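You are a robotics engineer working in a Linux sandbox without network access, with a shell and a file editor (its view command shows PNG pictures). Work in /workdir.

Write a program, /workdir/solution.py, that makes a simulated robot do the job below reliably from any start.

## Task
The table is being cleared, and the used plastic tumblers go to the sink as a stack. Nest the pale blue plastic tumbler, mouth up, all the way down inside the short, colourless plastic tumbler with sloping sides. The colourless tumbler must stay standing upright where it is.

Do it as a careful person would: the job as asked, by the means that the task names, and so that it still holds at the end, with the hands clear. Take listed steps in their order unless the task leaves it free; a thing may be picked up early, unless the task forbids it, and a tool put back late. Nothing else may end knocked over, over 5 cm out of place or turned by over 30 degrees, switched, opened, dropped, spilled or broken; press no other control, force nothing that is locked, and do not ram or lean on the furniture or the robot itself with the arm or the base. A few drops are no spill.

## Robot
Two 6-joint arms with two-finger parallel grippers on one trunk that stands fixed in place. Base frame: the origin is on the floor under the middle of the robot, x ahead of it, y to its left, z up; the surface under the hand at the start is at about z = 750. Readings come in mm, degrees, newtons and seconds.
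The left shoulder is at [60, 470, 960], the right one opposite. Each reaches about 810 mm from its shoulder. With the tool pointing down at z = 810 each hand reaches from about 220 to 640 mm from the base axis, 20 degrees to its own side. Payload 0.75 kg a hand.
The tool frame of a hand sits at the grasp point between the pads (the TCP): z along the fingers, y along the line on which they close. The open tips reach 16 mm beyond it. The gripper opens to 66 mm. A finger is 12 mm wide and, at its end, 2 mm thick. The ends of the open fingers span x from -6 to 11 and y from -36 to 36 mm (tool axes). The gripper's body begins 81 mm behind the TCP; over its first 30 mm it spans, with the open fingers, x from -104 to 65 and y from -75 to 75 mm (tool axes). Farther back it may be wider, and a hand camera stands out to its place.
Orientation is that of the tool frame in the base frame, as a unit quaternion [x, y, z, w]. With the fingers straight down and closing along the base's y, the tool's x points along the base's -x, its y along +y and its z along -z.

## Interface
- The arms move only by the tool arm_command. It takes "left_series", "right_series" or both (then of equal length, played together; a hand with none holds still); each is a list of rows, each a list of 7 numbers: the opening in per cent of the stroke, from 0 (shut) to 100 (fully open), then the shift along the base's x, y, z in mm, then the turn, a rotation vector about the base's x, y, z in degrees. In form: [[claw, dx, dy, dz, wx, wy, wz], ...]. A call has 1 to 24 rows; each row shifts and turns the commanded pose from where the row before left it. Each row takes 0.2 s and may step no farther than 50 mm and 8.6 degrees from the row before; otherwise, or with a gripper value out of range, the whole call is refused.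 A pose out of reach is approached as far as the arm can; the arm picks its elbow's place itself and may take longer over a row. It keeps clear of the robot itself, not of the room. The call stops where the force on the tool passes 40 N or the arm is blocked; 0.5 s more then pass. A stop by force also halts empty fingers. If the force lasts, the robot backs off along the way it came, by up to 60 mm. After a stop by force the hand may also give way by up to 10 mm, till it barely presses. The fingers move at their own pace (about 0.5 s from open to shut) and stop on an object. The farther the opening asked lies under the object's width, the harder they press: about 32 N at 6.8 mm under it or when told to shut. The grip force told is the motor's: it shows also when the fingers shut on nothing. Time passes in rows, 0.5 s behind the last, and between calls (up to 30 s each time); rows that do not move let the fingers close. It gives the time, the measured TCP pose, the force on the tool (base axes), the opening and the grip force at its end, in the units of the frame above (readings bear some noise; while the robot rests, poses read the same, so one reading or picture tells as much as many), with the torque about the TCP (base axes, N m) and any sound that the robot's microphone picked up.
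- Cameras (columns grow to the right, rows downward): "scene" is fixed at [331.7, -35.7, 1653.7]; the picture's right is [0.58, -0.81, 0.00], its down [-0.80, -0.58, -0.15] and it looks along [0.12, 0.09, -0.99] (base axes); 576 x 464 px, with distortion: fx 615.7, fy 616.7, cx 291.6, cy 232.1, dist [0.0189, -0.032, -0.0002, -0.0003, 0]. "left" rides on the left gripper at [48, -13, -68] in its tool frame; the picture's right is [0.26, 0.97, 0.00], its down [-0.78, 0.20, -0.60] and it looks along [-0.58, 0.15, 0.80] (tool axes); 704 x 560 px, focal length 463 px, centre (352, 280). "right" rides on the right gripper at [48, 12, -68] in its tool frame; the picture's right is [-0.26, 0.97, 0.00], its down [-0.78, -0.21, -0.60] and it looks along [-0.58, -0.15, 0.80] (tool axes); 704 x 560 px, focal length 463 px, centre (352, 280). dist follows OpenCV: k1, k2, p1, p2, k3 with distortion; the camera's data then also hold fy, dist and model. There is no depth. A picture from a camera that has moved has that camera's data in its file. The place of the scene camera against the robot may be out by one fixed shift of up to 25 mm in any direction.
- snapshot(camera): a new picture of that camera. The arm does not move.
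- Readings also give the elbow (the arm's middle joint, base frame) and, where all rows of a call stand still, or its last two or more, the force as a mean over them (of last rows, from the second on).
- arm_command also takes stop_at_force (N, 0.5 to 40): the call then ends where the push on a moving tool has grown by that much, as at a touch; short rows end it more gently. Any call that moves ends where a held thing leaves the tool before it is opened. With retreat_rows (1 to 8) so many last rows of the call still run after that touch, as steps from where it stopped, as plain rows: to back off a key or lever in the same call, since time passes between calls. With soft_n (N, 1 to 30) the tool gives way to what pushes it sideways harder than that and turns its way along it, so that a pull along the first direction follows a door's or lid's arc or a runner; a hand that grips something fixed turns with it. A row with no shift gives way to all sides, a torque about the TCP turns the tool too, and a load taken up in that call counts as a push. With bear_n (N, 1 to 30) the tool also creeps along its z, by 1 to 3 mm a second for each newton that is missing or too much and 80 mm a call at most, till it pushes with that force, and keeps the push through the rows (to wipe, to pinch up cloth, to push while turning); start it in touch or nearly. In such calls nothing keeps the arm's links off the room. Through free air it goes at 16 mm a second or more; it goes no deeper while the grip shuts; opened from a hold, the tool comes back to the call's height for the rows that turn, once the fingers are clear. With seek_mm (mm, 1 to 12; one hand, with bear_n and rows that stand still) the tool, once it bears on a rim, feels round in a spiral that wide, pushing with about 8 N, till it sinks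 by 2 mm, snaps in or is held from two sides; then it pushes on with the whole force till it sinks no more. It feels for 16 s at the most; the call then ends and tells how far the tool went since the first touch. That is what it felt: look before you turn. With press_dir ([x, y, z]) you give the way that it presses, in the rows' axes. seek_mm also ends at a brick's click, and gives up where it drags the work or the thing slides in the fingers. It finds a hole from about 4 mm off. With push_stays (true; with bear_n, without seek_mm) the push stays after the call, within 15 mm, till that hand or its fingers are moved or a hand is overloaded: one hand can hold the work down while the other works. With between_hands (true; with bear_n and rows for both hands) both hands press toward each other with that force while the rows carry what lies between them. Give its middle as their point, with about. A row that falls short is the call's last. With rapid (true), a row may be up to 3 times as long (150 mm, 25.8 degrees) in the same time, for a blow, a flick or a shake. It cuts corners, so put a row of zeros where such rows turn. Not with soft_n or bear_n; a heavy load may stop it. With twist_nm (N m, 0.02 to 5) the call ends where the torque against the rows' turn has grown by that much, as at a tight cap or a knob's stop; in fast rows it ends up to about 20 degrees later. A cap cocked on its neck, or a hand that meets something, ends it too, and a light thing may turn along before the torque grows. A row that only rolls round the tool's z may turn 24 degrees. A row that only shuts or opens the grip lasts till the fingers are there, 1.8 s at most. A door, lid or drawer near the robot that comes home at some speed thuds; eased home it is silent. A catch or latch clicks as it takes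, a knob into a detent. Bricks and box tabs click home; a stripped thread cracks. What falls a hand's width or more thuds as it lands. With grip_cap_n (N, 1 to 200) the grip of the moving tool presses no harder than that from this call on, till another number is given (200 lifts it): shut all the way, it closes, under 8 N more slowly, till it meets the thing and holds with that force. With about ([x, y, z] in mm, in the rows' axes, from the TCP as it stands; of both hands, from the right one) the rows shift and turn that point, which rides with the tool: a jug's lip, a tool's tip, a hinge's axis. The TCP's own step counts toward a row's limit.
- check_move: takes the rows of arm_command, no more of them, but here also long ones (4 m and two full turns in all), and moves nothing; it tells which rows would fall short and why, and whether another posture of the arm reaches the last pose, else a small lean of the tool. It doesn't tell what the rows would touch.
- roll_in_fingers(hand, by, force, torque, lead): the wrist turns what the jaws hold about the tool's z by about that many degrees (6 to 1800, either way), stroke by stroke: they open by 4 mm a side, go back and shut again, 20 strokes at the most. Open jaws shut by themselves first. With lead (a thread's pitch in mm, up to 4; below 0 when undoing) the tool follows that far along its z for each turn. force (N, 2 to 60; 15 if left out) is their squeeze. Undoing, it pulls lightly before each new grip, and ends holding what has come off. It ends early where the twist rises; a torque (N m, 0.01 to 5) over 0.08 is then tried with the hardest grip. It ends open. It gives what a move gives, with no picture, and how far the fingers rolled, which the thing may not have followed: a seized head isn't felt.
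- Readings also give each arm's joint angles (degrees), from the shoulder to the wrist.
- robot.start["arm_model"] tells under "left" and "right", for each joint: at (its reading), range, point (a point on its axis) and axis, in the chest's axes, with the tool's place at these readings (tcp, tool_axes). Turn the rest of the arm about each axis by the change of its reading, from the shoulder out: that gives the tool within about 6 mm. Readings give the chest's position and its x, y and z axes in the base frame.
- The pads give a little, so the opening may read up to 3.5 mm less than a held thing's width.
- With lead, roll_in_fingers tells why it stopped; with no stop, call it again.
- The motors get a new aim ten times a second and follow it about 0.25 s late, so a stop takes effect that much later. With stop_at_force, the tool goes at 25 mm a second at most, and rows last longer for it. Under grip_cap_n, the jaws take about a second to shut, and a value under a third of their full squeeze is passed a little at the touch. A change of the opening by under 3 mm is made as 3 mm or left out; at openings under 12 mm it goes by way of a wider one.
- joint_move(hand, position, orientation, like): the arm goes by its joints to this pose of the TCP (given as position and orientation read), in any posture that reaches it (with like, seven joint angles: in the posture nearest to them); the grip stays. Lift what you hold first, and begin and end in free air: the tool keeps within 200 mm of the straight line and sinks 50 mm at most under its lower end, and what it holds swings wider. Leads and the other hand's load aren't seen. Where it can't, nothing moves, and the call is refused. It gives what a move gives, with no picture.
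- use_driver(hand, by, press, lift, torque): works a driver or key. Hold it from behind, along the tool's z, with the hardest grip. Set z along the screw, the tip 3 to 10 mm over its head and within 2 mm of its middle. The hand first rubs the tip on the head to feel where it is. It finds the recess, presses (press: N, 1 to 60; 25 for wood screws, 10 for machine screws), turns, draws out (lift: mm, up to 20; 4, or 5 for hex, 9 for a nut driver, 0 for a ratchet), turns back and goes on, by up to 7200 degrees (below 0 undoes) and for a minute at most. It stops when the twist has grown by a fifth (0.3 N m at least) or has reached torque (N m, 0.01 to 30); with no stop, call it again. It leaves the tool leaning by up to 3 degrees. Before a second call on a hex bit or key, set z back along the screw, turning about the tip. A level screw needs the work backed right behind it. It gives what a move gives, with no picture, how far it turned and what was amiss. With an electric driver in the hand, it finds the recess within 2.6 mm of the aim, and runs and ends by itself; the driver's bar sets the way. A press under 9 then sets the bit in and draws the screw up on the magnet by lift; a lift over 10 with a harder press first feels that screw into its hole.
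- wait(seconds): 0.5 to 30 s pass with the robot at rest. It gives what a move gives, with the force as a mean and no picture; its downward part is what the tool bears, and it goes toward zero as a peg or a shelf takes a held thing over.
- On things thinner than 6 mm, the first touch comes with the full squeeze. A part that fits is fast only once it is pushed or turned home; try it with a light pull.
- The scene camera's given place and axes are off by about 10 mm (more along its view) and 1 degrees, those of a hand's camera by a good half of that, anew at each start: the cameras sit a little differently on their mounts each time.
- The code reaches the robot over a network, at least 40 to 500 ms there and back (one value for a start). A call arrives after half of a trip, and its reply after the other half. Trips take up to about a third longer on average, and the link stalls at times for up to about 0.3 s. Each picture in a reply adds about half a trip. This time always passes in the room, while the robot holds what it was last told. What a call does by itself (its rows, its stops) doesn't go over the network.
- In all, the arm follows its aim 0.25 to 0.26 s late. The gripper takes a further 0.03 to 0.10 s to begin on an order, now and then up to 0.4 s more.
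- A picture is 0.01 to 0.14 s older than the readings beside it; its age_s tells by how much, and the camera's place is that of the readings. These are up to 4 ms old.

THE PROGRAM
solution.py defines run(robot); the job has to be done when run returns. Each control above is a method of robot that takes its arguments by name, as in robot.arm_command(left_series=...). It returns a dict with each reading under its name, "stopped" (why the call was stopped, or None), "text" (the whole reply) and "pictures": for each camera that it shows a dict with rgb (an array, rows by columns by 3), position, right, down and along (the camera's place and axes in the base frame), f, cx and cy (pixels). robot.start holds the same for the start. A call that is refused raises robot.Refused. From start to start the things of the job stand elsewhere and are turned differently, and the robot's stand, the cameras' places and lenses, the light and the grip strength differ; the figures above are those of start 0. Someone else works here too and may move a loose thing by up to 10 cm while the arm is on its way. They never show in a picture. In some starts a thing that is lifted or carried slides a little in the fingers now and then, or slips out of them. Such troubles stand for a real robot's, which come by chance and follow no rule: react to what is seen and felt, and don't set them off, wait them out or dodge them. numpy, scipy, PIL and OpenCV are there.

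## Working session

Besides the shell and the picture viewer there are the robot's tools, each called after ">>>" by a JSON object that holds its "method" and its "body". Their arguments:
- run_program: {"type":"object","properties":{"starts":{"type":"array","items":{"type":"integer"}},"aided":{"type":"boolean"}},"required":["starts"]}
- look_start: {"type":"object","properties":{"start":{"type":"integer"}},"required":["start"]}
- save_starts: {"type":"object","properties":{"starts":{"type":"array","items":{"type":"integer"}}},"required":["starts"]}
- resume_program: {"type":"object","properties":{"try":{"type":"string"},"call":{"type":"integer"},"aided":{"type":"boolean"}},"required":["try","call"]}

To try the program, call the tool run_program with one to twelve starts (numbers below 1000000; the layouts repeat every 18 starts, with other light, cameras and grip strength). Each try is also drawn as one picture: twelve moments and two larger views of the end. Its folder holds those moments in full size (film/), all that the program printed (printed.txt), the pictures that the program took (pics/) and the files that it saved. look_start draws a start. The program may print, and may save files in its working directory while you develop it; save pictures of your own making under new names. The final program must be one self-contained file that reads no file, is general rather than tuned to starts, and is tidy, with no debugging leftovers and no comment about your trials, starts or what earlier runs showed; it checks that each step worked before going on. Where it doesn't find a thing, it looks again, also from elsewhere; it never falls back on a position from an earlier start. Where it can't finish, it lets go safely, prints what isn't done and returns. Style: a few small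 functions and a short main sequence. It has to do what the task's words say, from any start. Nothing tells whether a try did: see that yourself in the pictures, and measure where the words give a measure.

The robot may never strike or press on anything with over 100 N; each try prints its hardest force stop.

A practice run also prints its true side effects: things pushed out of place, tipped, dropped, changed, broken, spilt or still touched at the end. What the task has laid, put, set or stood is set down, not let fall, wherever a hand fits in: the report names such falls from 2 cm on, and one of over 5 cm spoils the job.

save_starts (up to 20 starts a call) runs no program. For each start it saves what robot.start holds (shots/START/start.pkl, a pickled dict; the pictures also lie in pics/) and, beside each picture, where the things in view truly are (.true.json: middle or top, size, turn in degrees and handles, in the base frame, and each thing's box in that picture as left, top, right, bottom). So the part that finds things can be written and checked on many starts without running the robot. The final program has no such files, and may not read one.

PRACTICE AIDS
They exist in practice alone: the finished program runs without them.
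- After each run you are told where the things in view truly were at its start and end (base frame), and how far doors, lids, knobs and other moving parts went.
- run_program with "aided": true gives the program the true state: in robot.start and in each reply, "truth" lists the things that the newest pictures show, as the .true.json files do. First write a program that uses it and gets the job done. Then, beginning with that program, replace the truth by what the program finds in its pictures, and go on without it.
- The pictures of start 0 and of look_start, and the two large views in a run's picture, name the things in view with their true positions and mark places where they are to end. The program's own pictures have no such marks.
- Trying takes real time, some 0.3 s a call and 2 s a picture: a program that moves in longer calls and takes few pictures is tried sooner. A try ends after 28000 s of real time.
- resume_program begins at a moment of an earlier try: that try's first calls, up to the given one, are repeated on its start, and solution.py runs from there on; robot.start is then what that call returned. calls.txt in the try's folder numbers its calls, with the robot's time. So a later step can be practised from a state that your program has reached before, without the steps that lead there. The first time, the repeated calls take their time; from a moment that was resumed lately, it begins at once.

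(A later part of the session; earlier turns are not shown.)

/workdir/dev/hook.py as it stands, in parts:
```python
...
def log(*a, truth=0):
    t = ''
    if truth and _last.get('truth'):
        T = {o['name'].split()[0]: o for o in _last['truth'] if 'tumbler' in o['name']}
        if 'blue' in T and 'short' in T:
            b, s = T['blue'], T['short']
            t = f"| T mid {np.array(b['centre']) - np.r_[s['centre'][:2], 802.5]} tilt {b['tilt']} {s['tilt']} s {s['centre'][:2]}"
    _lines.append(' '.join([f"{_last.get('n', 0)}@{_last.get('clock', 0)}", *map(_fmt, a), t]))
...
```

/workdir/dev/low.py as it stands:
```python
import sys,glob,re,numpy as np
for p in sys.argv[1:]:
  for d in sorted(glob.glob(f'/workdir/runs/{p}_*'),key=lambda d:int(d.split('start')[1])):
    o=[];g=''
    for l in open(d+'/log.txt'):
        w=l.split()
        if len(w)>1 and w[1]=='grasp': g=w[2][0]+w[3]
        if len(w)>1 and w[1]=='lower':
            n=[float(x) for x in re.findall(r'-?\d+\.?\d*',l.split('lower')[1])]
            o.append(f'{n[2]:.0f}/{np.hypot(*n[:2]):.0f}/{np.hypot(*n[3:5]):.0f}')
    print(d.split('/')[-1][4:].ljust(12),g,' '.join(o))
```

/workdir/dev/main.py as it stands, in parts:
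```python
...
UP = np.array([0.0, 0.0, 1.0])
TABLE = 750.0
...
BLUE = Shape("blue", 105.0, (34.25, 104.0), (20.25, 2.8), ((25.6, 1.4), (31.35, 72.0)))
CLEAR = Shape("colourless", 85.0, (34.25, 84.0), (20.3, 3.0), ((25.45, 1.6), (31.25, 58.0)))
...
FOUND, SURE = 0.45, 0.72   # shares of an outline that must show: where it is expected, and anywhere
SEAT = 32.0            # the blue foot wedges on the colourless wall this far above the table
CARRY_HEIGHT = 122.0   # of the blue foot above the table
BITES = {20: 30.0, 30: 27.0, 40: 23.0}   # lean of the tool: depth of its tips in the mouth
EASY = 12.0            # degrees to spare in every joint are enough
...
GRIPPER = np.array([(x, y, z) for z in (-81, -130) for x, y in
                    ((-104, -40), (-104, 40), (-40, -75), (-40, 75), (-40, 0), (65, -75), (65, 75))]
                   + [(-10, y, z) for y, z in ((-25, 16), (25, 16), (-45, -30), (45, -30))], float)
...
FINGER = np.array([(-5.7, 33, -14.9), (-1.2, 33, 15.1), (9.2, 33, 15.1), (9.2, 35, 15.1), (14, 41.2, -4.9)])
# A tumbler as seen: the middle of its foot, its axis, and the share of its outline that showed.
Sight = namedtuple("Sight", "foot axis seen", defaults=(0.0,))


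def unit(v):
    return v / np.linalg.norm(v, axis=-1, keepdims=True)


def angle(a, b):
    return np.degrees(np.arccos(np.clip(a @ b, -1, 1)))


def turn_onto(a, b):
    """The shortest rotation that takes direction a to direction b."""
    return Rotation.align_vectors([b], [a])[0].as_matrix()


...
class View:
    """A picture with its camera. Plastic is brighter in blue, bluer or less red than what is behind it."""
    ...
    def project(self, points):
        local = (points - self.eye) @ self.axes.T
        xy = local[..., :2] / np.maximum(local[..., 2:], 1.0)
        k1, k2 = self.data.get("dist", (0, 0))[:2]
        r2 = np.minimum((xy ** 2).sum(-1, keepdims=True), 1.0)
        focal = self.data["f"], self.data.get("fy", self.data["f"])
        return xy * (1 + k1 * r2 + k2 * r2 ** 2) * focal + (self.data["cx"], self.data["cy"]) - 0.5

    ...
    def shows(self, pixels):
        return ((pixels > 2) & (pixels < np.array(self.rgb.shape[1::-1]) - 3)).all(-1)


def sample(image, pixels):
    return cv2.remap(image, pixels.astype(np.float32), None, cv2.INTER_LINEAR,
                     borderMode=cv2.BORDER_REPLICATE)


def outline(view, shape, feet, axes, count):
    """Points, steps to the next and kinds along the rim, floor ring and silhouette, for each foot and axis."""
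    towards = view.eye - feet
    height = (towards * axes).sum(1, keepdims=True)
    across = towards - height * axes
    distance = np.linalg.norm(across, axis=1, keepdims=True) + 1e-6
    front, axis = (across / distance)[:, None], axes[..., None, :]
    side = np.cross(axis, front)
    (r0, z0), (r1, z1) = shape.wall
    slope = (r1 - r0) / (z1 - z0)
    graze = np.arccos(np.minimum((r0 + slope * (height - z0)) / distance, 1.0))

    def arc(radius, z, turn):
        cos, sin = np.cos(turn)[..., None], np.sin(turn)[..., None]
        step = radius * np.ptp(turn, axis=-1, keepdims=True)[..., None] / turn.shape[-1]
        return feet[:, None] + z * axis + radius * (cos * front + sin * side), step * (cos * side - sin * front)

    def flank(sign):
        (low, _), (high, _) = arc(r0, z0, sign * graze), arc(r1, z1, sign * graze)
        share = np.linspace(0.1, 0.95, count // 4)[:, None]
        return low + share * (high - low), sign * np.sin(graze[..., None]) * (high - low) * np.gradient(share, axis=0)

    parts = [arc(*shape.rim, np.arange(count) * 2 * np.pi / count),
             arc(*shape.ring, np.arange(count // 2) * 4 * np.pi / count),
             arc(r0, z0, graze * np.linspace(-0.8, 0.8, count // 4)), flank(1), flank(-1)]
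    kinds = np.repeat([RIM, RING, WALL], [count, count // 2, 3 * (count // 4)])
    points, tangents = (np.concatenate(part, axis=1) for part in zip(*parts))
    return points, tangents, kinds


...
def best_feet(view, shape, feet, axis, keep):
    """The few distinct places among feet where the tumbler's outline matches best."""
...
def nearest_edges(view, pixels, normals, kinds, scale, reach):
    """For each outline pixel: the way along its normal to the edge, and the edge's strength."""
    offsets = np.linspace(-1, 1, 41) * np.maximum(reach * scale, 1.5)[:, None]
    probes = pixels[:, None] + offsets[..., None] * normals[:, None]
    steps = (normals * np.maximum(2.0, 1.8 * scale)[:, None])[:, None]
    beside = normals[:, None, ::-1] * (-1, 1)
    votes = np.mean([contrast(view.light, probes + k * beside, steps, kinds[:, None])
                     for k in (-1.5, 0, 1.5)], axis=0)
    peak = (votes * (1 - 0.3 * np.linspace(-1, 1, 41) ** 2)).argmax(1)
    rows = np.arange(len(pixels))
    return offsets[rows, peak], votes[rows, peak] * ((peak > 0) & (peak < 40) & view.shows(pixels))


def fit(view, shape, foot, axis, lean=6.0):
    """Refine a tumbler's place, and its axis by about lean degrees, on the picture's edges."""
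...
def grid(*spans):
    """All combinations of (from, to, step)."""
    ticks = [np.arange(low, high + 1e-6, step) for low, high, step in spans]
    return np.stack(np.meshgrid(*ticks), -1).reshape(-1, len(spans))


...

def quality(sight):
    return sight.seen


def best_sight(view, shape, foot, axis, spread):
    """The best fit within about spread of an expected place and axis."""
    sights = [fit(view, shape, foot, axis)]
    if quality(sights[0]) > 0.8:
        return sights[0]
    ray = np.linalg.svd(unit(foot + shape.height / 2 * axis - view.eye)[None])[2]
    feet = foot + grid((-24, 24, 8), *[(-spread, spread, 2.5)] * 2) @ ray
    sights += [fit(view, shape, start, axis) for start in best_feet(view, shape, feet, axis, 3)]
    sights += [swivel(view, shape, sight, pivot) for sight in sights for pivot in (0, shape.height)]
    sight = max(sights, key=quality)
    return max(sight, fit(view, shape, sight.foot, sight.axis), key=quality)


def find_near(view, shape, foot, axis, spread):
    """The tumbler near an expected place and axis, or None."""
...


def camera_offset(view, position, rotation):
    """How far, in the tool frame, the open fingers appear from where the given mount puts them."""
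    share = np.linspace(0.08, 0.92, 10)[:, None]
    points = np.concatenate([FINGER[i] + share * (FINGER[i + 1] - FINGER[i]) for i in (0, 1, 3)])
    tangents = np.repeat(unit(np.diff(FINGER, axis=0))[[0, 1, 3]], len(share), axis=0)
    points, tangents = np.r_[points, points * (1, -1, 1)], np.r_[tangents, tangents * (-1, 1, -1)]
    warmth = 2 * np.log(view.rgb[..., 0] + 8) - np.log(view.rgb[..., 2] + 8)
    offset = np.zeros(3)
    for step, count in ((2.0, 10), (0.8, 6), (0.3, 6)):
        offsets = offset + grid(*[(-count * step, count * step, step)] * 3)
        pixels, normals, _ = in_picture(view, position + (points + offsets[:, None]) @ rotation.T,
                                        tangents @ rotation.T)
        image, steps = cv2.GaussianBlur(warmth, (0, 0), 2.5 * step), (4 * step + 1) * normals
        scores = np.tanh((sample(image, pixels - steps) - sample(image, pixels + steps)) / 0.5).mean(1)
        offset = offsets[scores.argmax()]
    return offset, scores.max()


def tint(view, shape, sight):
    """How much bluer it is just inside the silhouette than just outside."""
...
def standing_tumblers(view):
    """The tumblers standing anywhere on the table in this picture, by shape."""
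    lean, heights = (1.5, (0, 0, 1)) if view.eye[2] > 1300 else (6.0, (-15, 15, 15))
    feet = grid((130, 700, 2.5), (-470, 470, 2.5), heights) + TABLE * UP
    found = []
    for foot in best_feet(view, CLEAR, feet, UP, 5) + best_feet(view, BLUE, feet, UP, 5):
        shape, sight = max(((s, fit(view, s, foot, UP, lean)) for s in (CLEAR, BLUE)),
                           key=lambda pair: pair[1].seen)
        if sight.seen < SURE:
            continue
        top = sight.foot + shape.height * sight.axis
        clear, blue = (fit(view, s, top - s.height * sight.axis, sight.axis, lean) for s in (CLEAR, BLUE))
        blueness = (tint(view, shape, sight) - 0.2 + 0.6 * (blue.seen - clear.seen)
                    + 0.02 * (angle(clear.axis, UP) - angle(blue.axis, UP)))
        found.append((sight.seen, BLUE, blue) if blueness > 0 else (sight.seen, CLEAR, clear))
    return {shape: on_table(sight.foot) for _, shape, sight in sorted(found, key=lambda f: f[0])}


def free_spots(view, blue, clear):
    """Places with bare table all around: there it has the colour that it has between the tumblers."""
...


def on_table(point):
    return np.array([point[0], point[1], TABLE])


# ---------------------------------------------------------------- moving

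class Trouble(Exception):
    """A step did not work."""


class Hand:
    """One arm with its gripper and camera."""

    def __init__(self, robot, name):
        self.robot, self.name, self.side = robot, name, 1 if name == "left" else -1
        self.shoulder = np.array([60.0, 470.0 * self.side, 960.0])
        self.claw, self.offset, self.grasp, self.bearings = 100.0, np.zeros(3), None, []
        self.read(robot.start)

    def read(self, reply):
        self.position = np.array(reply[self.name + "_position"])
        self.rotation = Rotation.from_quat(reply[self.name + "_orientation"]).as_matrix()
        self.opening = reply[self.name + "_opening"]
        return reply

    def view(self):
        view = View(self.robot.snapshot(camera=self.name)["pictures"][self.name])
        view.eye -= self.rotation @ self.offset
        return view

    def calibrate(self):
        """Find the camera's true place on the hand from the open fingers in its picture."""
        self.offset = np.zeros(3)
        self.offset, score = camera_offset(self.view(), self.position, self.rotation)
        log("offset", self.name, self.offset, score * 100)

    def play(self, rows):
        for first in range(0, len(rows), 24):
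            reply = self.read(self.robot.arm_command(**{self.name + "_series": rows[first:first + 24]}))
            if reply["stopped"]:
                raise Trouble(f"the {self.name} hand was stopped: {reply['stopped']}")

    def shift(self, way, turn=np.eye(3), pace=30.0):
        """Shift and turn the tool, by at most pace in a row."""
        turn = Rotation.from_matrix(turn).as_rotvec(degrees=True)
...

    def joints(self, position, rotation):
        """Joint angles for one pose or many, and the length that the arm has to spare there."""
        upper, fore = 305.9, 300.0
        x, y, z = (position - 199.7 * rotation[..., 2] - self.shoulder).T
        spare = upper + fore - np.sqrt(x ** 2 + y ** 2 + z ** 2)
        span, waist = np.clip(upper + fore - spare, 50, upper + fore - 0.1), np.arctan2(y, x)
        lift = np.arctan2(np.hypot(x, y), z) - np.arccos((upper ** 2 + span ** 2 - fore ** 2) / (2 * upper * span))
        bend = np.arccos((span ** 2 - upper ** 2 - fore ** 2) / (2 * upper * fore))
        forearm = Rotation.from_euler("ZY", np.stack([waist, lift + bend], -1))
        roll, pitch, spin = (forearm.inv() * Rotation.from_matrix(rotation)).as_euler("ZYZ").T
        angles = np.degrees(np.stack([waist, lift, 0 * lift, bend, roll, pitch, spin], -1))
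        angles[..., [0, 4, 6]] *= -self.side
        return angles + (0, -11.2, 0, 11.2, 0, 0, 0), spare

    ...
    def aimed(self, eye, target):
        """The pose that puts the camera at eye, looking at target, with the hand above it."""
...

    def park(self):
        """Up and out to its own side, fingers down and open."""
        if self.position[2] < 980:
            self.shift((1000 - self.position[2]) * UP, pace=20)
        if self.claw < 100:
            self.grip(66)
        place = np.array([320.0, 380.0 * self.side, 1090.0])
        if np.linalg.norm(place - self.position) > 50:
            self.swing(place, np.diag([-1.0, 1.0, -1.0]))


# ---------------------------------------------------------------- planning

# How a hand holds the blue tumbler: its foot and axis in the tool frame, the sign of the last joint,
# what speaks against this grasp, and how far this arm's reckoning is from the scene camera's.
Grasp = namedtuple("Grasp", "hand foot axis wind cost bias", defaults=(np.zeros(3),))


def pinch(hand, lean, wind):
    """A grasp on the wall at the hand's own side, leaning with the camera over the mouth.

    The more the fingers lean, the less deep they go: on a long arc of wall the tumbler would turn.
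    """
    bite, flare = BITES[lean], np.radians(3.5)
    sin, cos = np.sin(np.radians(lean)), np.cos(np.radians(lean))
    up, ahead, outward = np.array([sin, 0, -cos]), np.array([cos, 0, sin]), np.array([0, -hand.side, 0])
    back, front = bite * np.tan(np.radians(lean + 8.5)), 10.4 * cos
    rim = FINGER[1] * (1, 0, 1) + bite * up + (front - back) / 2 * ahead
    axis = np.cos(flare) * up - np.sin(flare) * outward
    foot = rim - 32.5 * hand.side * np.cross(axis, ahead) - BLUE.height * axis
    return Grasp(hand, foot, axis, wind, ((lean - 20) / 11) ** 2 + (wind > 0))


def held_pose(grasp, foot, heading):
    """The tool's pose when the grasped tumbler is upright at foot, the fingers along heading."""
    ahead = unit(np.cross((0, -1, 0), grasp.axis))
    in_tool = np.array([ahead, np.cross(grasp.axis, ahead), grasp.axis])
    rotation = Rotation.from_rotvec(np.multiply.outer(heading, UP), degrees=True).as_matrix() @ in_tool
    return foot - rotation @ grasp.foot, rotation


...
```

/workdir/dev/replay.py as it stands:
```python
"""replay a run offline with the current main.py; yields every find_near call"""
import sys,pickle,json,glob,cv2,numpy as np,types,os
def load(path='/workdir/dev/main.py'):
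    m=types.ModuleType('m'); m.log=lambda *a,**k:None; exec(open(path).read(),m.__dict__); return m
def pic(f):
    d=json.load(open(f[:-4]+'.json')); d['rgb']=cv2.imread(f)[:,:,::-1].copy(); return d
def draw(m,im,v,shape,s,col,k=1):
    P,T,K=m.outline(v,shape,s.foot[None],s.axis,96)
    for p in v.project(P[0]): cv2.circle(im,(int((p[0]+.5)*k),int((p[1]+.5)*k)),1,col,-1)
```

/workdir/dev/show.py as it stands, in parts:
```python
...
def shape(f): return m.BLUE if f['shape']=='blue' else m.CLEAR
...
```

```bash
cd /workdir && python3 - <<'E'
s=open('dev/main.py').read()
head=s[:s.index("# ---------------------------------------------------------------- moving")]
head=head.replace('''Sight = namedtuple("Sight", "foot axis seen", defaults=(0.0,))
''','''Sight = namedtuple("Sight", "foot axis seen", defaults=(UP, 0.0))
''')
head=head.replace('''def quality(sight):
    return sight.seen


''','''def clearest(sights):
    return max(sights, key=lambda sight: sight.seen)


''')
head=head.replace("if quality(sights[0]) > 0.8:","if sights[0].seen > 0.8:")
head=head.replace('''    sight = max(sights, key=quality)
    return max(sight, fit(view, shape, sight.foot, sight.axis), key=quality)
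''','''    sight = clearest(sights)
    return clearest([sight, fit(view, shape, sight.foot, sight.axis)])
''')
head=head.replace("return offset, scores.max()","return offset")
head=head.replace("return {shape: on_table(sight.foot) for _, shape, sight in sorted(found, key=lambda f: f[0])}\n",
'''return {shape: Sight(on_table(sight.foot)) for _, shape, sight in sorted(found, key=lambda f: f[0])}


def fallen_tumbler(view):
    """The blue tumbler lying anywhere on the table in this picture, or None."""
    middles = grid((130, 700, 3), (-470, 470, 3), (TABLE + 30, TABLE + 30, 1))
    pixels = view.project(middles)
    blueness = sample(cv2.blur(view.light[..., 1], (9, 9)), pixels[:, None].reshape(2, -1, 2)).ravel()
    middles = middles[np.argsort(-np.where(view.shows(pixels), blueness, -9))[:4000]]
    sights = []
    for heading in range(0, 360, 10):
        axis = lying(middles[0], heading).axis
        feet = best_feet(view, BLUE, middles - BLUE.height / 2 * axis, axis, 1)
        sights += [fit(view, BLUE, foot, axis) for foot in feet]
    sight = clearest(sights)
    log("fallen", sight.foot, sight.axis, sight.seen, tint(view, BLUE, sight))
    if sight.seen < SURE or tint(view, BLUE, sight) < 0.2:
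        return None
    return lying(sight.foot + BLUE.height / 2 * sight.axis, bearing(sight.axis))
''')
head=head.replace('''def on_table(point):
    return np.array([point[0], point[1], TABLE])


''','')
head=head.replace('''def turn_onto(a, b):''','''def bearing(way):
    return np.degrees(np.arctan2(way[1], way[0]))


def towards(heading):
    return np.array([np.cos(np.radians(heading)), np.sin(np.radians(heading)), 0])


def on_table(point):
    return np.array([point[0], point[1], TABLE])


def lying(middle, heading):
    """The blue tumbler on its side, with its mouth toward heading."""
    axis = unit(towards(heading) + 0.09 * UP)
    return Sight(on_table(middle) + 30 * UP - BLUE.height / 2 * axis, axis)


def turn_onto(a, b):''')
head=head.replace('''    towards = view.eye - feet
    height = (towards * axes).sum(1, keepdims=True)
    across = towards - height * axes
''','''    height = ((view.eye - feet) * axes).sum(1, keepdims=True)
    across = view.eye - feet - height * axes
''')
tail='''# ---------------------------------------------------------------- moving

class Trouble(Exception):
    """A step did not work."""


class Hand:
    """One arm with its gripper and camera."""

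    def __init__(self, robot, name):
        self.robot, self.name, self.side = robot, name, 1 if name == "left" else -1
        self.shoulder = np.array([60.0, 470.0 * self.side, 960.0])
        self.claw, self.offset, self.bearings = 100.0, np.zeros(3), []
        self.grasp = self.taken_at = None
        self.read(robot.start)

    def read(self, reply):
        self.position = np.array(reply[self.name + "_position"])
        self.rotation = Rotation.from_quat(reply[self.name + "_orientation"]).as_matrix()
        self.opening = reply[self.name + "_opening"]

    def command(self, control, **arguments):
        try:
            reply = control(**arguments)
        except self.robot.Refused as refusal:
            raise Trouble(f"a move of the {self.name} hand was refused: {refusal}")
        self.read(reply)
        if reply["stopped"]:
            raise Trouble(f"the {self.name} hand was stopped: {reply['stopped']}")

    def view(self):
        view = View(self.robot.snapshot(camera=self.name)["pictures"][self.name])
        view.eye -= self.rotation @ self.offset
        return view

    def calibrate(self):
        """Find the camera's true place on the hand from the open fingers in its picture."""
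        self.offset = np.zeros(3)
        self.offset = camera_offset(self.view(), self.position, self.rotation)
        log("offset", self.name, self.offset)

    def play(self, rows):
        for first in range(0, len(rows), 24):
            self.command(self.robot.arm_command, **{self.name + "_series": rows[first:first + 24]})

    def shift(self, way, turn=np.eye(3), pace=30.0):
        """Shift and turn the tool, by at most pace in a row."""
        turn = Rotation.from_matrix(turn).as_rotvec(degrees=True)
        count = int(max(np.linalg.norm(way) / pace, np.linalg.norm(turn) / 7)) + 1
        self.play([[self.claw, *(np.r_[way, turn] / count).tolist()]] * count)

    def move(self, position, rotation, within=None, pace=30.0):
        """Go straight to a pose; with within, make up for the soft joints till that near."""
        for _ in range(3):
            self.shift(position - self.position, rotation @ self.rotation.T, pace)
            if within is None or np.linalg.norm(position - self.position) < within:
                return

    def swing(self, position, rotation):
        """Go to a pose by the joints, through free air."""
        self.command(self.robot.joint_move, hand=self.name, position=position.tolist(),
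                     orientation=Rotation.from_matrix(rotation).as_quat().tolist(),
                     like=self.joints(position, rotation)[0].tolist())

    def grip(self, opening):
        self.claw = 100.0 * opening / OPEN
        self.play([[self.claw, 0, 0, 0, 0, 0, 0]] * 3)

    def holds(self):
        return self.claw == 0 and self.opening > 1.5

'''+s[s.index("    def joints(self"):s.index("    def park(self)")]+'''    def park(self):
        """Up and out to its own side, fingers down and open."""
        if self.position[2] < 980:
            self.shift((1000 - self.position[2]) * UP, pace=20)
        if self.claw < 100:
            self.grip(OPEN)
        place = np.array([320.0, 380.0 * self.side, 1090.0])
        if np.linalg.norm(place - self.position) > 50:
            self.swing(place, np.diag([-1.0, 1.0, -1.0]))


# ---------------------------------------------------------------- planning

# How a hand holds the blue tumbler: its foot and axis in the tool frame, the opening that frees it,
# the sign of the last joint (0: any), and what speaks against this grasp.
Grasp = namedtuple("Grasp", "hand foot axis gape wind cost")


def pinch(hand, lean, wind):
    """A grasp on the wall at the hand's own side, leaning with the camera over the mouth.

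    Leaning fingers reach farther, but span a longer arc of wall, on which the tumbler tends to turn.
    """
    bite, flare = BITES[lean], np.radians(3.5)
    sin, cos = np.sin(np.radians(lean)), np.cos(np.radians(lean))
    up, ahead, outward = np.array([sin, 0, -cos]), np.array([cos, 0, sin]), np.array([0, -hand.side, 0])
    back, front = bite * np.tan(np.radians(lean + 8.5)), 10.4 * cos
    rim = FINGER[1] * (1, 0, 1) + bite * up + (front - back) / 2 * ahead
    axis = np.cos(flare) * up - np.sin(flare) * outward
    foot = rim - 32.5 * hand.side * np.cross(axis, ahead) - BLUE.height * axis
    return Grasp(hand, foot, axis, 36.0, wind, ((lean - 20) / 7) ** 2 + (wind > 0))


def clasp(hand, lean):
    """A grasp across the body, at lean degrees to the axis; with lean below 0 the camera is at the foot's side."""
    axis = np.array([np.sin(np.radians(lean)), 0, -np.cos(np.radians(lean))])
    return Grasp(hand, (0, 0, 4) - 50 * axis, axis, OPEN, 0, 0.0)


def held_pose(grasp, place, heading):
    """The tool's pose when the grasped tumbler is at place; upright, the fingers point along heading."""
    ahead = unit(np.cross((0, -grasp.axis[0], 0), grasp.axis))
    in_tool = np.array([ahead, np.cross(grasp.axis, ahead), grasp.axis])
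    yaw = Rotation.from_rotvec(np.multiply.outer(heading, UP), degrees=True).as_matrix()
    rotation = turn_onto(UP, place.axis) @ yaw @ in_tool
    return place.foot - rotation @ grasp.foot, rotation


def best_heading(grasp, place, clear):
    """The ease and heading that suit best from place up to the carrying height, sparing the other tumbler."""
    hand = grasp.hand
    liked = bearing(place.foot - hand.shoulder) + 30 * hand.side
    headings = liked + np.arange(-130, 71, 10) * hand.side if stands(place) else np.array([bearing(place.axis)])
    positions, rotations = held_pose(grasp, place, headings)
    ease = np.min([hand.ease(positions + rise * UP, rotations, grasp.wind)
                   for rise in (0, TABLE + CARRY_HEIGHT - place.foot[2])], axis=0)
    x, y, z = (positions[..., None] + rotations @ GRIPPER.T - clear.foot[:, None]).swapaxes(0, 1)
    room = np.minimum(np.maximum(np.hypot(x, y) - 35, z - CLEAR.height) - 8, z).min(1)
    return max(zip(np.minimum(np.minimum(ease, room), EASY) - stands(place) * abs(headings - liked) / 100, headings))


def best_grasp(grasps, places, clear):
    """The merit of the grasp that suits all these places best, and that grasp."""
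    def merit(grasp):
        return min(best_heading(grasp, place, clear)[0] for place in places) - grasp.cost

    return max(((merit(grasp), grasp) for grasp in grasps), key=lambda option: option[0])


def pinches(hands):
    return [pinch(*choice) for choice in product(hands, BITES, (-1, 1))]


def route(grasps, blue, goal, relays, clear):
    """A grasp and where to carry: to goal, or to a relay from which another grasp goes on more easily."""
    merit, grasp = best_grasp(grasps, [blue, goal], clear)
    options = [(merit + 3, grasp, goal)]
    for relay in relays if merit + 3 < EASY else []:
        first, grasp = best_grasp(grasps, [blue, relay], clear)
        options.append((min(first, best_grasp(grasps, [relay, goal], clear)[0]), grasp, relay))
    log("plan", blue.foot, clear.foot, options[0][0], max(o[0] for o in options))
    merit, grasp, place = max(options, key=lambda option: option[0])
    if merit < -12:
        raise Trouble("the tumblers are out of reach")
    return grasp, place


def plan(hands, blue, clear, spots):
    """The next grasp and where it takes the blue tumbler: to its seat, or first onto its foot."""
    spots = spots[np.linalg.norm(spots - clear.foot, axis=1) > 150]
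    if stands(blue):
        return route(pinches(hands), blue, Sight(clear.foot + SEAT * UP), map(Sight, spots), clear)
    handy = (400, np.copysign(160, blue.foot[1]), TABLE)
    spot = min(spots, key=lambda spot: np.linalg.norm(spot - handy), default=on_table(blue.foot))
    clasps = [clasp(*choice) for choice in product(hands, (-50, -60, -90, -115, 90, 115))]
    return route(clasps, blue, Sight(spot), [lying(spot, heading) for heading in range(0, 360, 30)], clear)


def watch(watcher, place, heading):
    """Bring the free hand's camera beside the other hand's heading, from a new side if it can."""
    options = []
    for side in range(0, 360, 10):
        eye = place + 235 * towards(side) + 305 * UP
        pose = watcher.aimed(eye, place + 120 * UP)
        apart = (watcher.side * (side - heading)) % 360
        ease = min(watcher.ease(*pose), (eye[0] - 200) / 4, apart, (125 - apart) / 2, EASY)
        tried = sum(abs(side - old) < 25 for old in watcher.bearings)
        options.append((ease + 3 * towards(side)[1] * watcher.side - 4 * tried, side, pose))
    _, side, pose = max(options)
    watcher.bearings.append(side)
    watcher.swing(*pose)


# ---------------------------------------------------------------- steps

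def looks(robot, hands):
    """Views of the table: the scene camera's, then each hand's in two directions."""
    yield View(robot.snapshot(camera="scene")["pictures"]["scene"])
    for (x, y), hand in product(((450, 100), (330, -50)), hands):
        eye = np.array([330.0, 280.0 * hand.side, 1170.0])
        hand.swing(*hand.aimed(eye, np.array([x, y * hand.side, TABLE + 50])))
        view = hand.view()
        hand.park()
        yield view


def survey(robot, hands):
    """The blue tumbler, the colourless one and free spots. A tumbler seen alone may be the stack of both."""
    found, views = {}, []
    for view in looks(robot, hands):
        views.append(view)
        found = standing_tumblers(view) | found
        if BLUE not in found and (fallen := fallen_tumbler(view)):
            found[BLUE] = fallen
        if len(found) == 2:
            break
    clear = found.get(CLEAR, found.get(BLUE))
    if clear is None or not stands(clear):
        raise Trouble("the colourless tumbler was not seen standing on the table")
    blue = found.get(BLUE, clear)
    return blue, clear, free_spots(views[0], on_table(blue.foot), clear.foot)


def take(grasp, blue, clear):
    """Grasp the blue tumbler, steered by the hand's own camera. Gives how far off it was found."""
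    hand, heading = grasp.hand, best_heading(grasp, blue, clear)[1]
    position, rotation = held_pose(grasp, blue, heading)
    hand.swing(position + (CARRY_HEIGHT + 10) * UP, rotation)
    hand.calibrate()
    sight, spread = blue, 55
    for _ in range(10):
        sight = find_near(hand.view(), BLUE, sight.foot, sight.axis, spread)
        if sight is None or angle(sight.axis, blue.axis) > 20:
            raise Trouble("the blue tumbler is not where it was seen")
        level = turn_onto(sight.axis, blue.axis)
        foot = hand.position + level @ (sight.foot - hand.position)
        position, rotation = held_pose(grasp, Sight(foot, blue.axis), heading)
        height, miss = hand.position[2] - position[2], np.linalg.norm((position - hand.position)[:2])
        log("pick", position - hand.position, sight.axis * 57.3, sight.seen)
        if height < 2.5 and miss < 4:
            break
        hand.claw, spread = 100.0 * grasp.gape / OPEN, 25
        if height > 15 and (height > 65 or miss > 6):
            rise = 50 if miss < 15 else 70
        else:
            rise = 0 if height < 15 else 6
        hand.move(position + rise * UP, level.T @ rotation, pace=15)
    else:
        raise Trouble("the fingers did not get to the blue tumbler")
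    hand.grasp, hand.taken_at = grasp, (hand.position, hand.rotation)
    hand.grip(0)
    log("shut", hand.opening, foot - blue.foot)
    if not hand.holds():
        raise Trouble("the fingers shut on nothing")
    return (foot - blue.foot) * (1 if np.linalg.norm(foot - blue.foot) < 45 else UP)


def carry(hand, position, rotation):
    """Lift the held tumbler and carry it to above this pose; a clasped one swings, so it goes higher."""
    above = position + (CARRY_HEIGHT if hand.grasp.wind else 220) * UP
    if hand.position[2] < above[2] - 12:
        hand.move(np.r_[hand.position[:2], above[2]], hand.rotation, within=12)
        log("lifted", hand.opening)
    if not hand.grasp.wind:
        hand.swing(above, rotation)
    hand.move(above, rotation, within=15)
    log("carried", hand.opening)
    if not hand.holds():
        raise Trouble("the blue tumbler slipped out of the fingers")


def let_go(hand):
    """Open and draw back: up out of the mouth, or from around the body the way that the fingers lie."""
    hand.grip(24 if hand.grasp.wind else OPEN)
    hand.shift(90 * (UP if hand.grasp.wind else -hand.rotation[:, 2]), pace=15)


def set_down(hand, position, rotation):
    """Put the held tumbler on the table, with the tool at this pose."""
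    carry(hand, position, rotation)
    try:
        hand.move(position + 25 * UP, rotation, pace=12)
        hand.move(position - 4 * UP, rotation, pace=6)
    finally:
        log("set", hand.position - position, hand.opening)
        let_go(hand)


def find_held(view, hand):
    """The blue tumbler in the other hand's fingers, where it may have swung round."""
    sights = []
    for swing in (0, 15, -15, 30):
        rotation = hand.rotation @ Rotation.from_euler("y", swing, degrees=True).as_matrix()
        foot, axis = hand.position + rotation @ hand.grasp.foot, rotation @ hand.grasp.axis
        sights.append(best_sight(view, BLUE, foot, axis, 45))
        if sights[-1].seen > SURE:
            break
    if clearest(sights).seen < FOUND:
        raise Trouble("the blue tumbler is not seen in the fingers")
    return clearest(sights)


def find_target(view, place, spread):
    """The colourless tumbler, still standing near place."""
    target = find_near(view, CLEAR, place.foot, place.axis, spread)
    if target is None or abs(target.foot[2] - TABLE) > 45 or angle(target.axis, UP) > 15:
        raise Trouble("the colourless tumbler is not where it was seen")
    return target


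def height_in(blue, clear):
    """How high the blue foot is above the colourless one's."""
    return (blue.foot - clear.foot) @ clear.axis


def step_down(hand, blue, target):
    """A step toward the seat that keeps the farther from the rim the worse the tumblers line up.

    Gives where the blue tumbler should then be.
    """
    level = turn_onto(target.axis, UP)
    offset, turn = level @ (blue.foot - target.foot), turn_onto(level @ blue.axis, UP)
    log("lower", offset, level @ blue.axis * 57.3, blue.seen, target.seen, hand.opening, truth=1)
    goal = max(offset[2] - 20, min(SEAT - 1, offset[2] - 3))
    if offset[2] > ENTERED:
        error = max(np.linalg.norm(offset[:2]), 1.5 * angle(blue.axis, target.axis))
        goal = max(goal, CLEAR.height + min(4 * error - 14, 40))
    position, rotation, lever = hand.position, hand.rotation, -hand.rotation @ hand.grasp.foot
    hand.shift(goal * UP - offset + turn @ lever - lever, turn, pace=10)
    if not hand.holds():
        raise Trouble("the blue tumbler slipped out of the fingers")
    turned = hand.rotation @ rotation.T
    return Sight(blue.foot + hand.position - position + lever - turned @ lever, turned @ blue.axis)


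def enter(hand, watcher, place):
    """Steer the held tumbler's foot into the mouth of the one at place. Gives both as last seen."""
    view = watcher.view()
    target, blue = find_target(view, place, 60), find_held(view, hand)
    for _ in range(15):
        if height_in(blue, target) <= ENTERED:
            return blue, target
        expected = step_down(hand, blue, target)
        view = watcher.view()
        blue = find_near(view, BLUE, expected.foot, expected.axis, 20) or find_held(view, hand)
        if height_in(blue, target) > CLEAR.height + 3:
            target = find_target(view, target, 20)
    raise Trouble("the blue tumbler did not go into the mouth")


def sink(hand, watcher, blue, target):
    """Lower the entered tumbler till it is at its seat or goes no farther."""
    heights = [CLEAR.height] * 2 + [height_in(blue, target)]
    while SEAT + 1 < heights[-1] < heights[-3] - 1:
        expected = step_down(hand, blue, target)
        blue = find_near(watcher.view(), BLUE, expected.foot, expected.axis, 20) or expected
        heights.append(height_in(blue, target))
    log("sunk", np.array(heights), truth=1)


def find_stack(view, place):
    """The blue tumbler and the colourless one around it, near place."""
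    clear = best_sight(view, CLEAR, place.foot, place.axis, 45)
    blue = best_sight(view, BLUE, place.foot + SEAT * place.axis, place.axis, 45)
    pairs = [(best_sight(view, BLUE, clear.foot + rise * clear.axis, clear.axis, 20), clear) for rise in (SEAT, 60)]
    pairs.append((blue, fit(view, CLEAR, blue.foot - SEAT * blue.axis, blue.axis)))
    pairs = [(blue, clear) for blue, clear in pairs
             if blue.seen > 0.6 and clear.seen > FOUND and SEAT - 10 < height_in(blue, clear) < CLEAR.height]
    if not pairs:
        raise Trouble("the blue tumbler is not seen in the colourless one")
    blue, clear = max(pairs, key=lambda pair: pair[0].seen + pair[1].seen)
    log("end", turn_onto(clear.axis, UP) @ (blue.foot - clear.foot), angle(blue.axis, clear.axis), clear.seen, blue.seen, truth=1)
    return blue, clear


def seated(blue, clear):
    return np.linalg.norm(blue.foot - clear.foot - SEAT * clear.axis) < 4.5


def nest(hand, watcher, place):
    """Lower the held tumbler to its seat and let go. Tells whether it is then seen to sit there.

    Once inside it is not lifted again, since it wedges and would take the other along.
    """
    blue, target = enter(hand, watcher, place)
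    try:
        sink(hand, watcher, blue, target)
    finally:
        let_go(hand)
    return seated(*find_stack(watcher.view(), target))


def other(hands, hand):
    return hands[hands[0] is hand]


def settle(hands, place):
    """Look whether the blue tumbler is in the one at place already; if it sticks there, guide it home."""
    stuck = Sight(place.foot + 60 * UP)
    grasp = best_grasp(pinches(hands), [stuck], place)[1]
    watcher, heading = other(hands, grasp.hand), best_heading(grasp, stuck, place)[1]
    watch(watcher, place.foot, heading)
    blue, clear = find_stack(watcher.view(), place)
    if seated(blue, clear):
        return True
    take(grasp, Sight(place.foot + blue.foot - clear.foot), place)
    return nest(grasp.hand, watcher, clear)


def attempt(robot, hands):
    """One go at the job from whatever state it is in. Tells whether the job is done."""
    blue, clear, spots = survey(robot, hands)
    if stands(blue) and np.linalg.norm(blue.foot - clear.foot) < 55:
        return settle(hands, clear)
    grasp, goal = plan(hands, blue, clear, spots)
    hand, watcher, heading = grasp.hand, other(hands, grasp.hand), best_heading(grasp, goal, clear)[1]
    log("grasp", grasp.hand.name, round(angle(grasp.axis, -UP)), grasp.wind, goal.foot, goal.axis)
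    position, rotation = held_pose(grasp, goal, heading)
    bias = take(grasp, blue, clear)
    if np.linalg.norm(goal.foot - clear.foot) > 55:
        set_down(hand, position + bias, rotation)
        return False
    carry(hand, position + bias - SEAT * UP, rotation)
    place = Sight(on_table(clear.foot + bias))
    watch(watcher, place.foot, heading)
    return nest(hand, watcher, place)


def withdraw(hands):
    """Put back what a hand still holds, and take both hands clear of the table and the scene camera."""
    for hand in sorted(hands, key=Hand.holds):
        if hand.holds():
            set_down(hand, *hand.taken_at)
        hand.park()


def tried(step, *arguments):
    """What a step gives, or None after printing what went wrong in it."""
    try:
        return step(*arguments)
    except Trouble as trouble:
        print(f"Trouble: {trouble}.")
        log("TROUBLE", trouble)


def run(robot):
    hands = Hand(robot, "left"), Hand(robot, "right")
    tried(withdraw, hands)
    for _ in range(ATTEMPTS):
        done = tried(attempt, robot, hands)
        tried(withdraw, hands)
        if done:
            print("Done: the blue tumbler sits all the way down in the colourless one.")
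            return
    print("Not done: the blue tumbler is not seen to sit all the way down in the colourless one.")
'''
head=head.replace('''CARRY_HEIGHT = 122.0   # of the blue foot above the table
''','''ENTERED = 79.0         # from this height on it is inside the mouth
CARRY_HEIGHT = 122.0   # of the blue foot above the table
OPEN = 66.0            # the gripper's full opening
ATTEMPTS = 8
''')
head=head.replace('''def lying(middle, heading):''','''def stands(place):
    return place.axis[2] > 0.5


def lying(middle, heading):''')
open('dev/main.py','w').write(head+tail)
E
cat > dev/knock.py <<'E'


_main_run = run
def run(robot):
    """dev: push the blue tumbler over first"""
    T = {o['name'].split()[0]: on_table(o['centre']) for o in robot.start['truth'] if 'plastic tumbler' in o['name']}
    blue, clear = T['blue'], T['short']
    rng = np.random.default_rng(int(abs(robot.start['left_force'][1]) * 1000 + blue[0] + abs(robot.start['pictures']['scene']['position'][0]) * 100))
    hands = Hand(robot, "left"), Hand(robot, "right")
    withdraw(hands)
    hand = hands[0]
    while True:
        h = rng.uniform(0, 360); end = blue + 100 * towards(h)
        if np.linalg.norm(end - clear) > 150 and 0 < end[0] - blue[0] + 50 and end[0] < 570: break
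    g = pinch(hand, 30, -1)
    rot = held_pose(g, Sight(blue), best_heading(g, Sight(blue), Sight(clear))[1])[1]
    p = blue + 106 * UP - 70 * towards(h)
    hand.swing(p + 80 * UP, rot); hand.grip(0)
    hand.move(p, rot, within=4)
    hand.shift(95 * towards(h), pace=15)
    hand.claw = 1
    hand.park(); robot.wait(seconds=4)
    t = [o for o in robot.snapshot(camera="scene")["truth"] if o['name'].startswith('blue pl')]
    log("knocked", h, t and (t[0]['centre'], t[0].get('tilt')))
    _main_run(robot)
E
cat dev/main.py dev/knock.py dev/hook.py > solution.py; python3 -m pyflakes solution.py 2>/dev/null | head
python3 - <<'E'
import sys; sys.path.insert(0,'/workdir/dev')
from replay import *
import time
m=load(); m.log=print
for f in ['024_scene','027_left','039_right','000_scene']:
    v=m.View(pic(f'/workdir/runs/011_start3114/pics/{f}.png')); t=time.time()
    print(f,m.fallen_tumbler(v),time.time()-t)
E
```

```text
fallen [520.25096668 244.86409879 820.12629119] [0.35649245 0.92951855 0.09438431] 0.697502038916658 0.5938696
024_scene None 3.9737677574157715
fallen [514.26314142 221.55538809 766.27176961] [0.37298762 0.92713445 0.03608256] 0.7967625198776306 0.6505538
027_left Sight(foot=array([514.32926096, 221.71974127, 775.29402078]), axis=array([0.3717282 , 0.92400391, 0.0896377 ]), seen=0.0) 3.9487485885620117
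fallen [ 203.21436217 -140.23054776  752.55519294] [ 0.99827959  0.04561087 -0.03684446] 0.5155563504241185 -0.03803861
039_right None 3.8188605308532715
fallen [166.98756512 -94.29727751 759.22670499] [0.10373319 0.99333322 0.05028455] 0.7041894159306361 -0.1474061
000_scene None 3.7506508827209473
```

```bash
cd /workdir && cat > dev/t9.py <<'E'
import sys; sys.path.insert(0,'/workdir/dev')
from replay import *
np.set_printoptions(precision=2,suppress=True,linewidth=200)
m=load(); last=[]
m.log=lambda *a,**k:(print(*a),last.append(a))
ims=[]
for f in sys.argv[1:]:
    v=m.View(pic(f)); m.fallen_tumbler(v); a=last[-1]; s=m.Sight(a[1],a[2])
    k=5 if 'scene' in f else 3
    for d in (0,1):
        im=cv2.resize(v.data['rgb'][:,:,::-1],None,fx=k,fy=k,interpolation=cv2.INTER_CUBIC); im=(255*(im/255.)**.8).astype(np.uint8)
        if d: draw(m,im,v,m.BLUE,s,(0,255,0),k)
        c=v.project(s.foot+52*s.axis)*k
        ims.append(cv2.getRectSubPix(im,(560,560),tuple(c)))
cv2.imwrite('/workdir/v/a.jpg',np.vstack([np.hstack(ims[i:i+2]) for i in range(0,len(ims),2)]),[1,90])
E
P=runs/011_start3114/pics; python3 dev/t9.py $P/024_scene.png $P/027_left.png
```

```text
fallen [520.25 244.86 820.13] [0.36 0.93 0.09] 0.697502038916658 0.5938696
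fallen [514.26 221.56 766.27] [0.37 0.93 0.04] 0.7967625198776306 0.6505538
```

View /workdir/v/a.jpg

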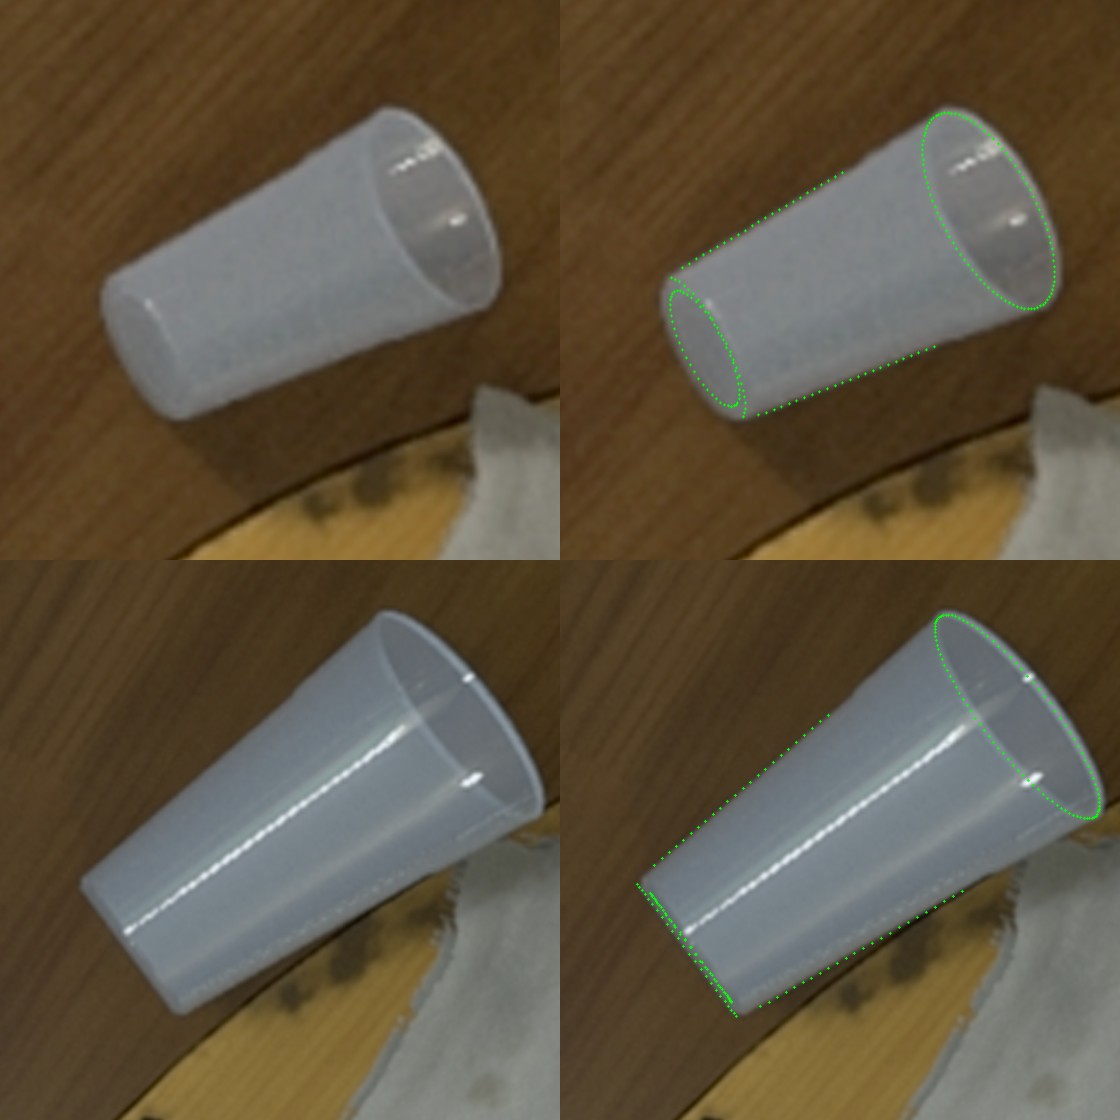

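```bash
cd /workdir && python3 - <<'E'
s=open('dev/main.py').read()
s=s.replace("step = radius * np.ptp(turn, axis=-1, keepdims=True)[..., None] / turn.shape[-1]","step = radius * (turn[..., -1:, None] - turn[..., :1, None]) / turn.shape[-1]")
s=s.replace("""    parts = [arc(*shape.rim,""","""    near = graze * np.linspace(-0.8, 0.8, count // 4)
    parts = [arc(*shape.rim,""")
s=s.replace("arc(r0, z0, graze * np.linspace(-0.8, 0.8, count // 4)), flank(1), flank(-1)]","arc(r0, z0, np.where(height > 0, near, np.pi - near)), flank(1), flank(-1)]")
s=s.replace("if sight.seen < SURE or tint(view, BLUE, sight) < 0.2:","if sight.seen < 0.6 or tint(view, BLUE, sight) < 0.2:")
open('dev/main.py','w').write(s)
E
P=runs/011_start3114/pics; python3 dev/t9.py $P/024_scene.png $P/027_left.png; cat dev/main.py dev/knock.py dev/hook.py > solution.py
```

```text
fallen [520.33 247.91 815.83] [0.36 0.93 0.09] 0.7642286500933443 0.57717323
fallen [514.26 221.56 766.27] [0.37 0.93 0.04] 0.7967625198776306 0.6505538
```

>>> {"method": "run_program", "body": {"starts": [1,3,6,16], "aided": true}}

```text
start 1: the program ran to its end; ended at 72 s after 49 calls; force stops 0; side effects: none; picture: runs/015_start1/film.png
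truly, at the start (base frame, mm): blue plastic tumbler middle [417.0, 146.0, 803.0], turned -169.0 degrees; short plastic tumbler middle [355.0, -50.0, 793.0], turned -179.0 degrees
truly, at the end (base frame, mm): blue plastic tumbler middle [355.0, -51.0, 835.0], turned 172.0 degrees; short plastic tumbler middle [355.0, -51.0, 793.0], turned -179.0 degrees; rice crumb middle [550.0, -248.0, 753.0], turned 50.0 degrees; rice crumb middle [562.0, -226.0, 753.0], turned -90.0 degrees; rice crumb middle [557.0, -182.0, 753.0], turned 120.0 degrees
Done: the blue tumbler sits all the way down in the colourless one.

start 3: the program ran to its end; ended at 118 s after 78 calls; force stops 0; side effects: none; picture: runs/015_start3/film.png
truly, at the start (base frame, mm): blue plastic tumbler middle [411.0, 166.0, 803.0], turned -56.0 degrees; short plastic tumbler middle [320.0, -45.0, 793.0], turned -178.0 degrees; rice crumb middle [507.0, -232.0, 753.0], turned 120.0 degrees; rice crumb middle [540.0, -252.0, 753.0], turned -20.0 degrees; rice crumb middle [572.0, -264.0, 753.0], turned -170.0 degrees; dish rag middle [619.0, 214.0, 753.0], its own corners [[520.0, 320.0, 754.0], [602.0, 72.0, 754.0], [712.0, 109.0, 755.0], [634.0, 354.0, 753.0]], 99% lying open
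truly, at the end (base frame, mm): blue plastic tumbler middle [320.0, -47.0, 835.0], turned -119.0 degrees; short plastic tumbler middle [321.0, -47.0, 793.0], turned -178.0 degrees; rice crumb middle [500.0, -298.0, 753.0], turned 50.0 degrees; rice crumb middle [512.0, -276.0, 753.0], turned -90.0 degrees; rice crumb middle [507.0, -232.0, 753.0], turned 120.0 degrees; rice crumb middle [540.0, -252.0, 753.0], turned -20.0 degrees; rice crumb middle [572.0, -264.0, 753.0], turned -170.0 degrees
Done: the blue tumbler sits all the way down in the colourless one.

start 6: the program ran to its end; ended at 65 s after 51 calls; force stops 0; side effects: none; picture: runs/015_start6/film.png
truly, at the start (base frame, mm): blue plastic tumbler middle [246.0, 44.0, 803.0], turned 94.0 degrees; short plastic tumbler middle [434.0, 26.0, 793.0], turned 171.0 degrees; rice crumb middle [507.0, -182.0, 753.0], turned 120.0 degrees; rice crumb middle [512.0, -226.0, 753.0], turned -90.0 degrees; rice crumb middle [500.0, -248.0, 753.0], turned 50.0 degrees; rice crumb middle [540.0, -202.0, 753.0], turned -20.0 degrees; rice crumb middle [572.0, -214.0, 753.0], turned -170.0 degrees
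truly, at the end (base frame, mm): blue plastic tumbler middle [435.0, 25.0, 836.0], turned 97.0 degrees; short plastic tumbler middle [435.0, 25.0, 793.0], turned 171.0 degrees; rice crumb middle [500.0, -248.0, 753.0], turned 50.0 degrees; rice crumb middle [512.0, -226.0, 753.0], turned -90.0 degrees; rice crumb middle [540.0, -202.0, 753.0], turned -20.0 degrees; rice crumb middle [572.0, -214.0, 753.0], turned -170.0 degrees
Done: the blue tumbler sits all the way down in the colourless one.

start 16: the program ran to its end; ended at 78 s after 53 calls; force stops 0; side effects: none; picture: runs/015_start16/film.png
truly, at the start (base frame, mm): blue plastic tumbler middle [526.0, 88.0, 803.0], turned -168.0 degrees; short plastic tumbler middle [383.0, -37.0, 793.0], turned 78.0 degrees
truly, at the end (base frame, mm): blue plastic tumbler middle [383.0, -39.0, 835.0], turned -170.0 degrees; short plastic tumbler middle [382.0, -39.0, 793.0], turned 77.0 degrees
Done: the blue tumbler sits all the way down in the colourless one.
```

```bash
cd /workdir && grep -h knocked runs/015_*/log.txt; cut -c1-150 runs/015_start3/log.txt; python3 dev/low.py 015
```

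```text
11@None knocked 21.3 ([466.0, 166.0, 803.0] 0) 
12@None knocked 291.5 ([542.0, 30.0, 803.0] 0) 
12@None knocked 59.9 ([454.0, 209.0, 780.0] 85) 
12@None knocked 96.5 ([250.0, 93.0, 803.0] 0) 
12@None knocked 59.9 ([454.0, 209.0, 780.0] 85) 
15@None fallen [388.1 175.7 811.1] [0.72 0.69 0.09] 0.80 0.62 
15@None plan [388.1 175.7 775.3] [290.6 -38.7 750.0] 14.9 14.9 
15@None grasp left 50 0 [340.0 120.0 750.0] [0.00 0.00 1.00] 
17@None offset left [1.2 0.8 5.1] 
18@None pick [21.2 4.9 -129.9] [40.8 39.7 6.4] 0.78 
20@None pick [5.1 -1.4 -69.0] [41.0 39.6 6.2] 0.86 
22@None pick [2.4 -1.9 -48.7] [41.0 39.5 6.1] 0.85 
24@None pick [-1.2 -0.6 -5.9] [40.7 39.9 5.8] 0.57 
26@None pick [-5.0 1.4 -4.3] [40.9 39.7 5.9] 0.54 
28@None pick [-0.9 -0.6 1.1] [40.9 39.6 6.3] 0.50 
29@47.8 shut 55.1 [21.2 3.2 -1.2] 
31@51.2 lifted 55.1 
33@54.6 carried 55.1 
35@61.0 set [-0.4 -0.2 6.1] 55.1 
40@None plan [322.8 132.5 750.0] [290.8 -38.7 750.0] 14.7 14.7 
40@None grasp left 20 -1 [290.8 -38.7 782.0] [0.00 0.00 1.00] 
42@None offset left [1.1 -0.0 5.2] 
43@None pick [33.6 -1.4 -131.5] [0.3 -2.4 57.2] 0.99 
45@None pick [2.5 -1.8 -67.7] [0.4 -2.5 57.2] 0.90 
47@None pick [-2.7 0.9 -52.4] [0.4 -2.4 57.2] 0.82 
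49@None pick [-1.0 0.0 -6.2] [0.4 -2.4 57.2] 0.82 
51@None pick [-0.4 -1.1 0.4] [0.4 -2.4 57.2] 0.68 
52@87.2 shut 3.5 [32.1 -1.9 -0.0] 
54@89.8 lifted 3.5 
55@91.7 carried 3.5 
57@None lower [5.4 -12.6 141.4] [-1.3 9.8 56.4] 0.93 0.99 3.5 | T mid [  4.   -5.  141.5] tilt 10 0 s [320.0, -45.0]
59@None lower [-2.8 -1.3 121.5] [0.9 0.2 57.3] 0.93 0.96 3.5 | T mid [ -2.   -2.  122.5] tilt 1 0 s [320.0, -45.0]
61@None lower [0.3 -1.9 106.0] [-0.1 0.2 57.3] 0.93 0.97 3.2 | T mid [  0.   -3.  107.5] tilt 0 0 s [320.0, -45.0]
63@None lower [-0.8 -0.8 85.6] [-0.0 0.1 57.3] 0.94 0.97 3.2 | T mid [-1.  -2.  86.5] tilt 0 0 s [320.0, -45.0]
65@None lower [-1.3 -0.6 75.8] [0.0 0.0 57.3] 0.88 0.97 3.2 | T mid [-1.  -2.  77.5] tilt 0 0 s [320.0, -45.0]
67@None lower [-0.5 0.0 56.4] [0.0 0.1 57.3] 0.86 0.97 3.2 | T mid [ 0.  -1.  57.5] tilt 0 0 s [320.0, -45.0]
69@None lower [0.2 0.1 36.0] [-0.2 -0.0 57.3] 0.82 0.97 3.2 | T mid [ 0.   0.  36.5] tilt 0 0 s [320.0, -46.0]
71@None sunk [85.0 85.0 75.8 56.4 36.0 31.8] | T mid [-1.   0.  32.5] tilt 0 0 s [321.0, -47.0]
74@None end [0.1 1.5 31.3] 0.13 0.87 0.87 | T mid [-1.   0.  32.5] tilt 0 0 s [321.0, -47.0]
start1       l20 123/2/1 107/2/0 87/1/0 75/1/0 53/2/0 35/1/0
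start3       l20 141/14/10 122/3/1 106/2/0 86/1/0 76/1/0 56/0/0 36/0/0
start6       l20 129/29/14 122/2/1 107/2/0 86/0/0 73/1/0 54/2/0
start16      l30 128/27/13 139/5/3 118/1/0 103/1/0 80/2/0 77/2/0 62/4/1 42/0/0
```

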